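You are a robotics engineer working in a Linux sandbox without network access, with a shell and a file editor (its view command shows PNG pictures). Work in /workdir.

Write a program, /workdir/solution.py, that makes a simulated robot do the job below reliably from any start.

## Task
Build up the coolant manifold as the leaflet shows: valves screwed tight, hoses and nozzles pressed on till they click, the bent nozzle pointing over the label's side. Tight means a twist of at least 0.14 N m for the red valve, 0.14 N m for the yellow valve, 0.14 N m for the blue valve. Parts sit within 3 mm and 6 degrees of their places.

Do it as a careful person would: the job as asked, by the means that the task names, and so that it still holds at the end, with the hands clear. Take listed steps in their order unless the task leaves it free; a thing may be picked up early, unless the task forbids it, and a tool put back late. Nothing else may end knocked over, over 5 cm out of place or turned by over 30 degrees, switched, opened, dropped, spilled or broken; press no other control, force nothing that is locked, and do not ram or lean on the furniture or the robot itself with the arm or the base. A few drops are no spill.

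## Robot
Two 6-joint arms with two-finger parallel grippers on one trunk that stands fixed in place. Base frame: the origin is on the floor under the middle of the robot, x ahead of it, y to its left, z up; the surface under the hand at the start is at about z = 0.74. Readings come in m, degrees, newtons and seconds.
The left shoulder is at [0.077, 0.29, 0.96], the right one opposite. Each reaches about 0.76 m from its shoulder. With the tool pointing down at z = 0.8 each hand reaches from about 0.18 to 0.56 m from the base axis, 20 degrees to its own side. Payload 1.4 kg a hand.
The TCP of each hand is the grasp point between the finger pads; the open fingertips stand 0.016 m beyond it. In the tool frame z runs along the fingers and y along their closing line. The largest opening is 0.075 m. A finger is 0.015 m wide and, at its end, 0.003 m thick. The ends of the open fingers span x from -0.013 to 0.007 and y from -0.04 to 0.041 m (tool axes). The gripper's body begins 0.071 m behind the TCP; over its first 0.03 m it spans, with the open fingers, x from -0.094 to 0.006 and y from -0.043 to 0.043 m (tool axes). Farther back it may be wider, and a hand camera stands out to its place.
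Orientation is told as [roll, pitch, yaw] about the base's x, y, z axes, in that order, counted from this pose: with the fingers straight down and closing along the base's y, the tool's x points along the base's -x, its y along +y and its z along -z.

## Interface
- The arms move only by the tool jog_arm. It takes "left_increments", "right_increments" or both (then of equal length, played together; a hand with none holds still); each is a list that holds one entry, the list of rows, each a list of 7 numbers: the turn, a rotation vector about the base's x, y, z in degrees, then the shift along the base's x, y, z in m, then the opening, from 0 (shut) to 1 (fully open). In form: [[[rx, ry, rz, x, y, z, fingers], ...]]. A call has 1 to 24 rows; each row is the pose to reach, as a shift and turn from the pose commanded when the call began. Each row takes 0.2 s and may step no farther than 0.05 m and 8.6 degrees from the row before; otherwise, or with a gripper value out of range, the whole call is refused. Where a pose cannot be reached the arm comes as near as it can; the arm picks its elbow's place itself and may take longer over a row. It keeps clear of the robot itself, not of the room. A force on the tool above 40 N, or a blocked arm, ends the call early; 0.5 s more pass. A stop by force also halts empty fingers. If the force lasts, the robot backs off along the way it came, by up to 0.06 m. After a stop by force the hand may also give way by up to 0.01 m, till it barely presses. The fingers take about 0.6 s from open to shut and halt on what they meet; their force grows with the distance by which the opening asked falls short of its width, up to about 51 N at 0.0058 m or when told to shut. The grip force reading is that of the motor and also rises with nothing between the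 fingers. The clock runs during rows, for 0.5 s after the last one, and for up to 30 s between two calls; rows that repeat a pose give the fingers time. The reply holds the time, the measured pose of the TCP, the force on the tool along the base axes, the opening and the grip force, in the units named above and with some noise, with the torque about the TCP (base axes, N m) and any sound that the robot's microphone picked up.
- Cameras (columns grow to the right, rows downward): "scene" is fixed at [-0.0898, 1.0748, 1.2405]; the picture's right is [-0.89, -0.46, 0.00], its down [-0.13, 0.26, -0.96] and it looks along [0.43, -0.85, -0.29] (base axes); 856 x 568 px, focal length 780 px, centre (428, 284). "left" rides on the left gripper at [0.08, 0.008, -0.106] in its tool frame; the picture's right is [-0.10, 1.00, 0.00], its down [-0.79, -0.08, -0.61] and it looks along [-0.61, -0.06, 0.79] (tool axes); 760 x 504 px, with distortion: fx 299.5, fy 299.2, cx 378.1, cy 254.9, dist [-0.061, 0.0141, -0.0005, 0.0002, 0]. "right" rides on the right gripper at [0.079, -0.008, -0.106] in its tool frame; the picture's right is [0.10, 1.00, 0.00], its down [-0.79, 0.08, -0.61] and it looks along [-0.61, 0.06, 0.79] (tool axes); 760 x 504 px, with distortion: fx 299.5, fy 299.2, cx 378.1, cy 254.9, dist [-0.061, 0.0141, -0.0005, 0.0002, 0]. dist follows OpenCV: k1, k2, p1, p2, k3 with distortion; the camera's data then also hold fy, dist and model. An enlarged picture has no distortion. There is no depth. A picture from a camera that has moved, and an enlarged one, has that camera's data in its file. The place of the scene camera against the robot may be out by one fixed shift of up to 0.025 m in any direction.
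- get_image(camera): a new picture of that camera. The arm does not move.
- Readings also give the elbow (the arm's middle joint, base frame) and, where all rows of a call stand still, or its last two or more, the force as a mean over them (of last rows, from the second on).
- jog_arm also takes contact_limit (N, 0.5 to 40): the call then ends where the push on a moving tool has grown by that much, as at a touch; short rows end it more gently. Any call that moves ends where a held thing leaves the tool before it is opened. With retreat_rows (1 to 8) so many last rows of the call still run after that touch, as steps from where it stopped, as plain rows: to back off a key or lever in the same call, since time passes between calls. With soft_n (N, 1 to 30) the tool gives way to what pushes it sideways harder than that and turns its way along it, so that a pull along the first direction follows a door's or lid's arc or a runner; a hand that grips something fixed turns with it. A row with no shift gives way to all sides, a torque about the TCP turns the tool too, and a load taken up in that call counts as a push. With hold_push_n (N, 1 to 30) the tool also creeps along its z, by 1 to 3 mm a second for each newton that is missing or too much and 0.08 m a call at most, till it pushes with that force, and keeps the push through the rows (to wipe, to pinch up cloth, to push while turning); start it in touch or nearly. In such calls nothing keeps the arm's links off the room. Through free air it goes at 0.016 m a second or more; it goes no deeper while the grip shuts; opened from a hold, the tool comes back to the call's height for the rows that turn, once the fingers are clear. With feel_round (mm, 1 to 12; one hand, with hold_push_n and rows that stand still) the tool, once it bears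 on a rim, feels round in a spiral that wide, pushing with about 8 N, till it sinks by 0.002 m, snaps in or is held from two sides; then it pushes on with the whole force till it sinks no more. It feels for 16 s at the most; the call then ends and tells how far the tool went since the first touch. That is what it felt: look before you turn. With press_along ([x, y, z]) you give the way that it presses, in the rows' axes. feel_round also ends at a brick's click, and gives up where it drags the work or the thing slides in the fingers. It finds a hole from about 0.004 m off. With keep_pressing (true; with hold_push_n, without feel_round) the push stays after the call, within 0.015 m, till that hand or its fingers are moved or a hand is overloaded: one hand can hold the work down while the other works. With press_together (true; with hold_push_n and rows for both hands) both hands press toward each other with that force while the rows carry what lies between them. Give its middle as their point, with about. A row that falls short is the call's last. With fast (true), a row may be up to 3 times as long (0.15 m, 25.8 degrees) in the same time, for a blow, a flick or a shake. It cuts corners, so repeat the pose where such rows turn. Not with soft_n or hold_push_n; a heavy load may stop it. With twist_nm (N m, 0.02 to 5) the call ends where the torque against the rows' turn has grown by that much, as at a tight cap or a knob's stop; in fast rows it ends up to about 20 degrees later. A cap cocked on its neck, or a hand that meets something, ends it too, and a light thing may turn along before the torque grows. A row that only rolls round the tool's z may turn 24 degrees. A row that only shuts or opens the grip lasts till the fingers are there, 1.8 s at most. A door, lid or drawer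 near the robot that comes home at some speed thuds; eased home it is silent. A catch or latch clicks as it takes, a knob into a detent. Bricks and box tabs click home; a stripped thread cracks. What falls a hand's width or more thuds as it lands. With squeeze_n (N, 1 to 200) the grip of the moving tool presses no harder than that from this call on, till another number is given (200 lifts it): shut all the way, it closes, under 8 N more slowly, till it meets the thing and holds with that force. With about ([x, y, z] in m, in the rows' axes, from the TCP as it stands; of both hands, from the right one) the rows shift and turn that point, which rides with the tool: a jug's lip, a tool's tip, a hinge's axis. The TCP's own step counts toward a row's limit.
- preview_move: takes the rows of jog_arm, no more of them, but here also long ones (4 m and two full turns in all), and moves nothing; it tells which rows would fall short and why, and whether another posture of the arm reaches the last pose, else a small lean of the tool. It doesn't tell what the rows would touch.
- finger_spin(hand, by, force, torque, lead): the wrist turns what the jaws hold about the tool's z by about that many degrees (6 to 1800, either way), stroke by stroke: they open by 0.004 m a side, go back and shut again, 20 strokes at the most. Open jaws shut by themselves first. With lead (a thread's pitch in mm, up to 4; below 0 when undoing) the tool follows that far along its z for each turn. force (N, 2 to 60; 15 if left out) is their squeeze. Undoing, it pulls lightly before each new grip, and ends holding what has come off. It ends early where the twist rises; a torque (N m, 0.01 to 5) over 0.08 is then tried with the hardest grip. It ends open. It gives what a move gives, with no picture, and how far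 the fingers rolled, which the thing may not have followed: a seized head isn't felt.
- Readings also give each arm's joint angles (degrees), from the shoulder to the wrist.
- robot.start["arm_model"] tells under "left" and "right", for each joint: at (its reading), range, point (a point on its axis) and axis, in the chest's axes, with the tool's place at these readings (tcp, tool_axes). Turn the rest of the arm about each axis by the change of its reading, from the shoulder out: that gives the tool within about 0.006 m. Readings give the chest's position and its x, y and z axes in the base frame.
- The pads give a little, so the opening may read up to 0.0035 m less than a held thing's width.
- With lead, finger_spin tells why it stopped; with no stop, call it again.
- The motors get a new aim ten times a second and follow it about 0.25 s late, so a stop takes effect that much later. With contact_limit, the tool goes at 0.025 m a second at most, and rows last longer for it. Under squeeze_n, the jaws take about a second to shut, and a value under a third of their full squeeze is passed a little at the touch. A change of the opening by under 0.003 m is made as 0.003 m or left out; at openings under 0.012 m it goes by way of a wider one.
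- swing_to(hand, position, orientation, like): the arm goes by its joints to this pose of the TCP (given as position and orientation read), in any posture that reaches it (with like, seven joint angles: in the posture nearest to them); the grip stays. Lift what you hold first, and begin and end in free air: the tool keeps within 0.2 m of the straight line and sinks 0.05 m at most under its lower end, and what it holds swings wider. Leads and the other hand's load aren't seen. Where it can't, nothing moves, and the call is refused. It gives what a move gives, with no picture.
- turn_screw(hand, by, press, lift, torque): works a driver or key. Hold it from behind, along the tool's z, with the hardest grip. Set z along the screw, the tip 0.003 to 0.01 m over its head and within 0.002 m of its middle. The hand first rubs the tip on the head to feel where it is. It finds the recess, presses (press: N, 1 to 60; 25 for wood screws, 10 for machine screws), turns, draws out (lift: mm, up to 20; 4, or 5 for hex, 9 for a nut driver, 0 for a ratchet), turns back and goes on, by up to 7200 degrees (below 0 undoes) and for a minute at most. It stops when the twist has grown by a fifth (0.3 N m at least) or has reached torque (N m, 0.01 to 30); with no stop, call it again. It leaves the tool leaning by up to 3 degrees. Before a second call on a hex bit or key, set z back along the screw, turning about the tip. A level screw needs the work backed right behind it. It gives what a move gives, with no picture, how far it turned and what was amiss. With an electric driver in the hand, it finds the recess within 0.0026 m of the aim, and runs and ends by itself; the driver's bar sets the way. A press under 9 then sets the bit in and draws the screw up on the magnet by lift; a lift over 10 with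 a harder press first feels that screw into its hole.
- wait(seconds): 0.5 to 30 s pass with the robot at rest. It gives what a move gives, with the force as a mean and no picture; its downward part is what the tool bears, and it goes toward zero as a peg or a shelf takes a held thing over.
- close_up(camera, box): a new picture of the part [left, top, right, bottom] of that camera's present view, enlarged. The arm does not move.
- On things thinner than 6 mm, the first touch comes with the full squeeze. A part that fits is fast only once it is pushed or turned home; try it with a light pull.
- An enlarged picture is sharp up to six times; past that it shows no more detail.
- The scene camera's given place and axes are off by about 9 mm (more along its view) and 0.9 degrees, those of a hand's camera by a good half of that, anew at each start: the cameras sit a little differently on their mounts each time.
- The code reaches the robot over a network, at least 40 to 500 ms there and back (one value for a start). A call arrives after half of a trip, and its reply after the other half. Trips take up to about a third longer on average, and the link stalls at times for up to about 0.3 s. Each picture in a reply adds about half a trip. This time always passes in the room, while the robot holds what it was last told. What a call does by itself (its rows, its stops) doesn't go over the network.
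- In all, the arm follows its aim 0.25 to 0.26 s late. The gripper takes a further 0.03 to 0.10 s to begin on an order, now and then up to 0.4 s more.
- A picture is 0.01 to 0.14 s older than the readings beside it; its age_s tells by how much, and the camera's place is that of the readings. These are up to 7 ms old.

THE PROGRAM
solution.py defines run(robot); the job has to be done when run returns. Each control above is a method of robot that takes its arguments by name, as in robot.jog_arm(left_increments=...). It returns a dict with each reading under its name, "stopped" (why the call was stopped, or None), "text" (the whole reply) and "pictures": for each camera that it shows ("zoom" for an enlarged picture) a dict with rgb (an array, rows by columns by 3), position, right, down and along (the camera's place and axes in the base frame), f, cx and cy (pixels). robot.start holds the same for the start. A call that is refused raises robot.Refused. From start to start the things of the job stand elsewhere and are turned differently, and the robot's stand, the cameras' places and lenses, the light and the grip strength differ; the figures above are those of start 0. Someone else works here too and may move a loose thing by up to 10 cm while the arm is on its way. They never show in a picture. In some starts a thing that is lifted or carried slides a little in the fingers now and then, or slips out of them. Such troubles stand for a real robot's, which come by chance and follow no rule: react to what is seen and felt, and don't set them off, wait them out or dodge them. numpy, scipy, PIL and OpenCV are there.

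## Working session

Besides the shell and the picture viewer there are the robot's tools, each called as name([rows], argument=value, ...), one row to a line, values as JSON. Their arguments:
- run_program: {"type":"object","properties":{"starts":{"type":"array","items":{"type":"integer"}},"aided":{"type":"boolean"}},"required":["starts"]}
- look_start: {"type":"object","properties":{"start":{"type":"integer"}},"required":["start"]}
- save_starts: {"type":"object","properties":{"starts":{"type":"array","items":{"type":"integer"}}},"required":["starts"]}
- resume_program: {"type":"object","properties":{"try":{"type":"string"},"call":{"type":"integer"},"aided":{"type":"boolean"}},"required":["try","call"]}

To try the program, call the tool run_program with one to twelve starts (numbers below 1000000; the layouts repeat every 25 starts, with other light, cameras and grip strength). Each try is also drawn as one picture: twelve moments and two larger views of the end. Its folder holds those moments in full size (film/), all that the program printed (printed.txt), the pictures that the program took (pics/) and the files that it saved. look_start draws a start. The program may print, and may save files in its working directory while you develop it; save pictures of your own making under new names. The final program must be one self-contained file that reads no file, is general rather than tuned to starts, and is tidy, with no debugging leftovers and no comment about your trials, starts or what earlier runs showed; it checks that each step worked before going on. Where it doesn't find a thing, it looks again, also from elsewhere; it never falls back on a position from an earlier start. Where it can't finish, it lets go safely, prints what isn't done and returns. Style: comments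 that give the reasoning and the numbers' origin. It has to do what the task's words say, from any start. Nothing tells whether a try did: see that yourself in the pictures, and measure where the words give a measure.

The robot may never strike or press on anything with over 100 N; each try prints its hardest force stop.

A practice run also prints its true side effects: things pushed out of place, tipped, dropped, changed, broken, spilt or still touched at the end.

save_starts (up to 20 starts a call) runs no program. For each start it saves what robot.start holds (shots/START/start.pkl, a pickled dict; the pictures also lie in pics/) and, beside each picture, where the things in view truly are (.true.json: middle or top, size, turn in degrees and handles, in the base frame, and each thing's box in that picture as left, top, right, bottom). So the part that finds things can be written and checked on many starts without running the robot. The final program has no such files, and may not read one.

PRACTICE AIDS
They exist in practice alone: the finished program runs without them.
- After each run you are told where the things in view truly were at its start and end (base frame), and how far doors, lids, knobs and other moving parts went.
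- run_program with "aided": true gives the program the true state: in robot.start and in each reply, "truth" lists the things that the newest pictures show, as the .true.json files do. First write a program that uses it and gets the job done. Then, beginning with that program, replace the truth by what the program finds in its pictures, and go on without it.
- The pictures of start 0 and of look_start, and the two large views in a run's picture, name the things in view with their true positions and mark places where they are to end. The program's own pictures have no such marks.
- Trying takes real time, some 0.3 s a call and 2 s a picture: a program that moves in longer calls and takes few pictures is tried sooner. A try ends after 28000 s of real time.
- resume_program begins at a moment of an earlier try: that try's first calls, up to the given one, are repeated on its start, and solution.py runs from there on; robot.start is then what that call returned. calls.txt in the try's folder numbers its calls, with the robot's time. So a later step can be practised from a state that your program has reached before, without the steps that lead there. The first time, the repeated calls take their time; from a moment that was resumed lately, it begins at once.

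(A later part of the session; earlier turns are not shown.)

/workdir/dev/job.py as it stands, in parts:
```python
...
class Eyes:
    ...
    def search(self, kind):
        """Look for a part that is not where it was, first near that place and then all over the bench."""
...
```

View /tmp/m.png

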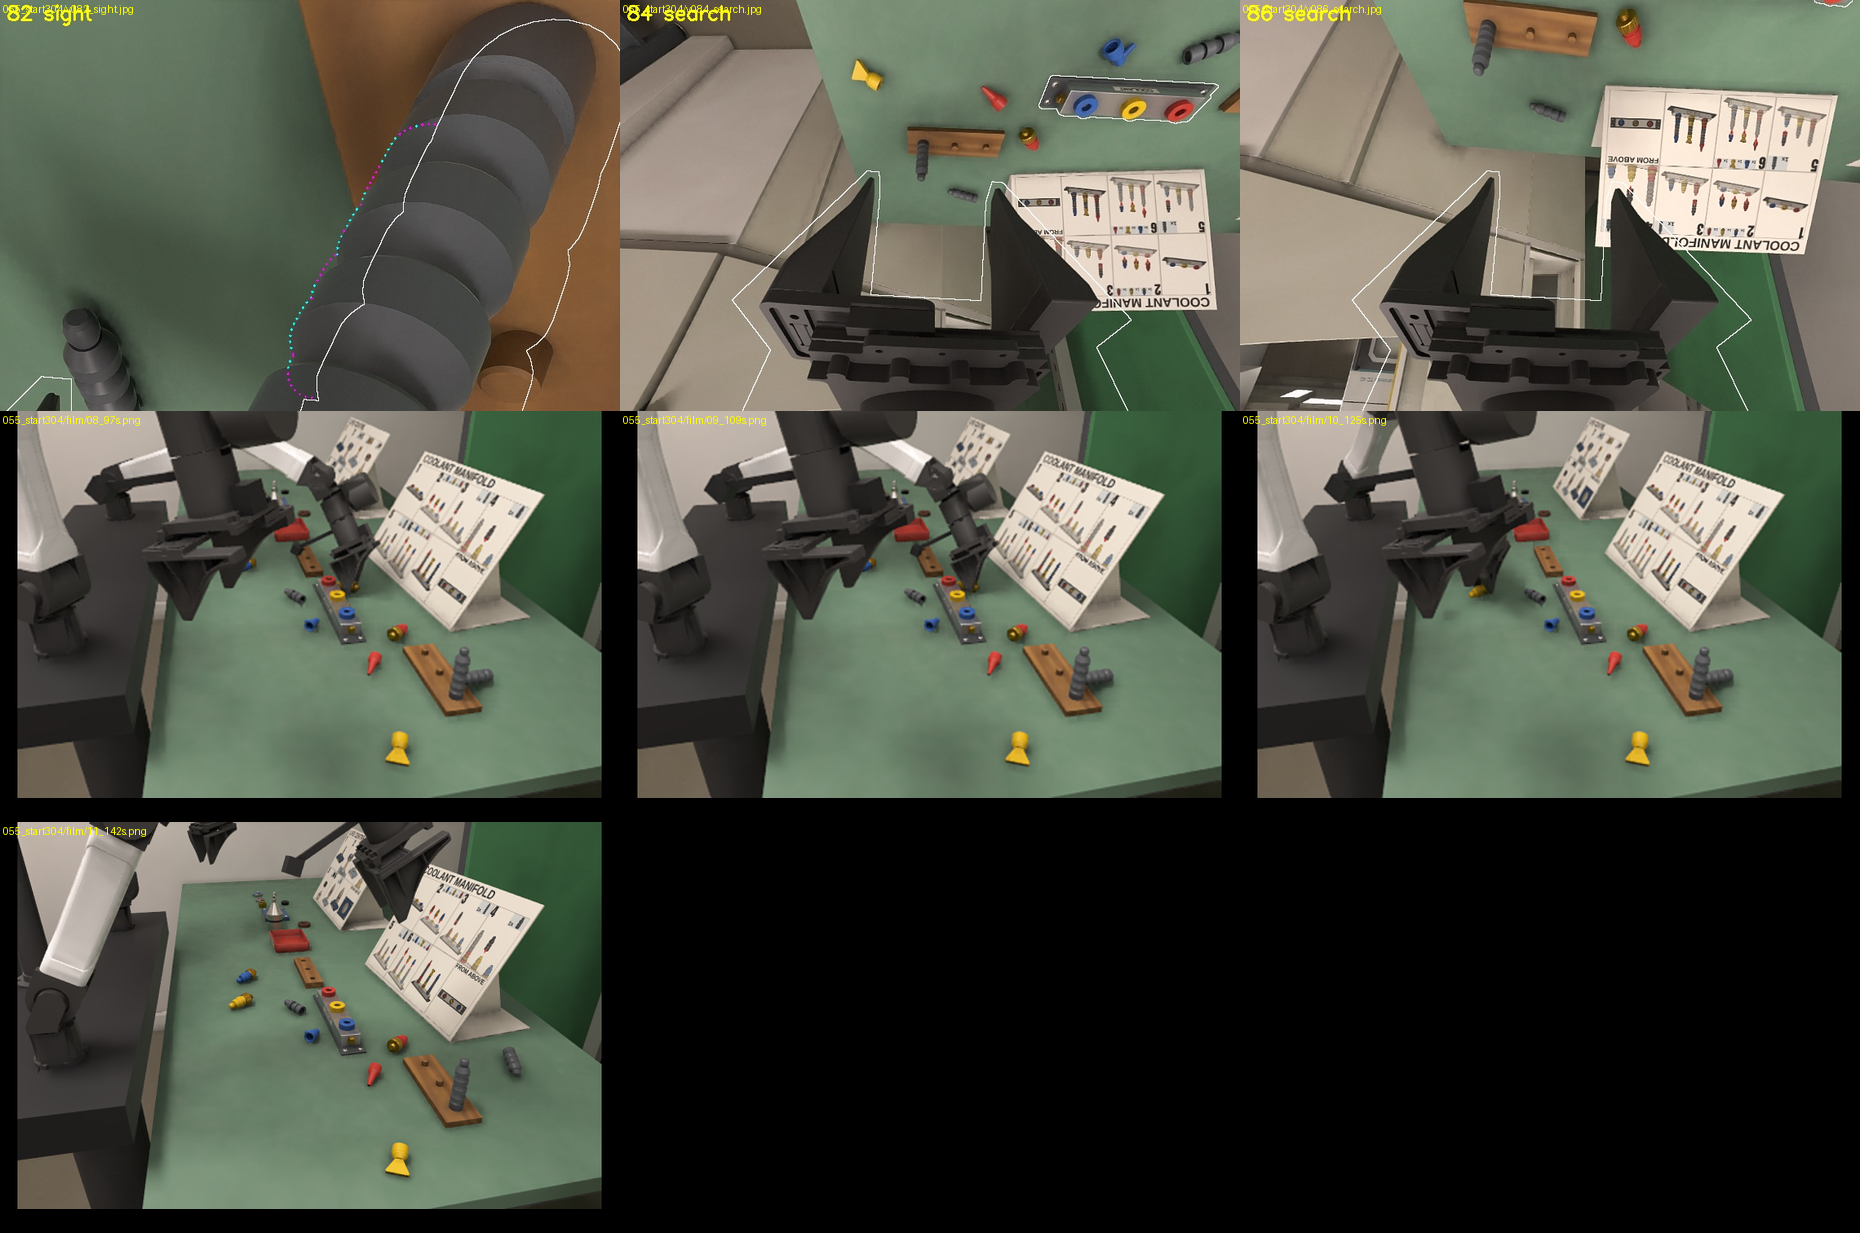

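```bash
cd /workdir/runs; python3 - <<'EOF'
import glob,re
n=0;first={}
for f in sorted(glob.glob('04[4-8]*/out.txt')):
    cur=None
    for l in list(open(f))+['] put x y']:
        m=re.search(r'\] put (\w+ \w+)',l)
        if m:
            if cur and cur[1]:
                fam=cur[0].split()[1]; first.setdefault(fam,[]).append(len(cur[1]))
                if len(cur[1])>1: print(f[:13],cur[0],' | '.join(cur[1]))
            cur=(m.group(1),[])
        m=re.search(r'in\? \[(.*)\]',l)
        if m and cur: cur[1].append(' '.join('%.1f'%float(x) for x in m.group(1).split()))
import collections
for k,v in first.items(): print(k,sorted(collections.Counter(v).items()))
EOF
grep -h TROUBLE 04[5-8]*/out.txt | sed 's/.*TROUBLE//; s/\(red\|yellow\|blue\|long\|short\|medium\|jet\|fan\|bent\) //' | sort | uniq -c | sort -rn
```

```text
044_start0/ou medium hose 1.1 0.4 8.9 | -2.0 -2.4 -0.1
044_start0/ou jet nozzle -0.3 -0.7 6.8 | 0.5 -0.1 6.3 | 0.3 0.1 6.7 | -0.0 -0.3 6.7 | -0.0 0.2 6.9 | 0.1 -0.3 6.7
044_start0/ou jet nozzle 0.1 -0.8 6.6 | 0.1 1.7 10.0 | 0.3 1.2 10.5 | -0.1 -0.7 7.1 | -0.0 -0.3 6.5 | 0.1 -0.2 7.0
044_start0/ou jet nozzle -0.0 -0.6 7.5 | -0.2 -0.5 7.2 | 0.4 -0.0 7.0 | 0.0 -0.6 7.1 | 0.1 -0.5 7.1 | 0.2 -0.8 7.1
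044_start0/ou jet nozzle -0.1 -0.5 7.2 | -0.3 -0.1 6.8 | 1.2 0.9 6.8 | 0.8 0.3 8.9 | 0.5 -0.2 6.9 | 0.3 -0.4 7.4
044_start0/ou jet nozzle 1.0 0.9 9.9 | 0.7 -1.0 9.2 | 1.1 1.3 7.3 | 0.3 0.3 6.7 | 1.9 1.5 10.1 | 0.1 0.1 6.6
044_start11/o short hose 1.3 0.1 9.7 | 1.8 -0.2 12.1 | 1.2 -1.7 11.7 | -0.4 -0.4 10.0 | 0.3 0.3 1.4
044_start11/o jet nozzle 0.9 0.5 6.1 | 0.6 0.3 7.8 | 0.4 0.3 5.2 | 0.0 -0.5 5.5 | -0.4 -0.7 7.3 | 2.7 0.8 9.7
044_start11/o jet nozzle 0.5 -0.5 6.4 | 3.1 1.7 7.4 | 3.3 1.4 7.2 | 3.6 2.1 7.8 | 3.3 1.9 7.3 | 2.8 1.2 6.9
044_start11/o jet nozzle 1.6 0.5 8.7 | -1.1 -0.3 5.1 | 0.3 -0.5 6.1 | 3.2 2.3 7.6 | 2.3 2.0 7.1 | 1.0 0.6 8.8
044_start11/o jet nozzle 2.6 0.6 8.6 | 3.6 2.0 7.1 | 1.2 0.3 6.8 | 4.3 2.3 7.6 | 1.0 0.2 6.2 | 1.6 0.2 6.2
044_start11/o jet nozzle 1.7 0.2 6.2 | 4.0 1.9 6.9 | 0.9 -0.1 6.4 | 1.5 0.6 7.2 | 4.5 2.7 6.9 | 1.9 0.3 5.6
044_start3/ou jet nozzle 0.7 0.0 5.9 | 2.8 2.8 6.6 | -0.2 0.1 5.2 | 2.0 0.5 9.8 | 3.0 2.7 6.2 | 2.4 2.9 7.2
044_start3/ou jet nozzle 1.1 0.5 6.0 | 2.8 2.9 6.9 | 2.6 2.9 6.4 | 3.0 3.3 6.9 | 2.8 3.1 6.7 | 2.9 3.1 7.0
044_start3/ou jet nozzle 1.3 0.3 8.4 | 2.2 2.8 7.2 | 0.3 -0.4 5.6 | 2.5 2.2 6.9 | 0.3 0.4 8.3 | 2.0 1.9 6.8
044_start3/ou jet nozzle 0.8 0.3 5.9 | 3.1 3.1 7.0 | 3.0 3.5 6.9 | 3.0 3.4 7.9 | -0.2 0.5 6.0 | 2.9 3.1 7.2
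044_start5/ou long hose 1.4 2.5 11.6 | 0.2 -0.7 2.2
044_start5/ou jet nozzle 0.7 -0.1 6.8 | 1.1 0.4 7.1 | 1.9 1.6 6.9 | 0.0 -0.3 6.4 | 1.2 0.3 6.9 | 2.0 1.5 6.8
044_start5/ou jet nozzle 2.2 1.4 10.0 | 1.5 0.0 6.8 | 1.1 0.3 6.8 | 1.1 0.2 6.5 | 1.0 0.2 6.5 | 1.0 0.1 6.7
044_start5/ou jet nozzle -0.2 -0.3 8.7 | 0.1 -0.2 6.4 | -0.1 -0.2 6.7 | 0.1 -0.2 6.3 | -0.1 0.1 6.4 | 0.8 -0.7 8.9
044_start5/ou jet nozzle 0.7 0.1 8.6 | -1.1 0.7 6.2 | -0.1 -0.5 6.7 | 1.1 -1.5 6.4 | 1.1 -1.3 9.9 | 0.1 -0.0 8.5
045_start11/o bent nozzle 1.8 0.4 4.0 | 1.6 -0.8 3.3
048_start201/ short hose 1.0 0.5 10.3 | -1.7 -0.7 1.8
048_start202/ medium hose 0.9 1.3 10.5 | 1.4 1.3 12.3 | 1.3 -1.1 11.0 | 1.1 0.0 11.9 | 0.3 0.7 11.7 | 0.8 0.4 11.9
048_start202/ fan nozzle 0.6 1.2 9.7 | 1.5 0.6 11.6 | 0.1 -0.4 9.5 | 1.5 0.6 11.4 | -0.6 0.1 9.5
048_start204/ short hose 3.6 2.0 10.4 | 3.5 1.1 5.2 | 0.3 -0.3 3.0
048_start210/ short hose 1.1 0.8 10.7 | -1.7 -0.9 2.5
valve [(1, 36)]
hose [(1, 30), (2, 4), (3, 1), (5, 1), (6, 1)]
nozzle [(1, 22), (2, 1), (5, 1), (6, 18)]
      8  no hand can get at the nozzle
      6  the nozzle no longer stands on its seat
      6  the nozzle is not in the fingers
      5  the hose is not where it was
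      5  no hand can get at the hose
      4  the valve is not in the fingers
      2  the nozzle lies otherwise than it seemed to
      2  the nozzle is not where it was
      2  the fingers missed the nozzle
      1  the valve lies otherwise than it seemed to
      1  the valve is not where it was
      1  the nozzle is nowhere to be seen
      1  the hose is not in the fingers
      1  the hose does not go onto its seat
      1  the fingers missed the valve
      1  the fingers missed the hose
```

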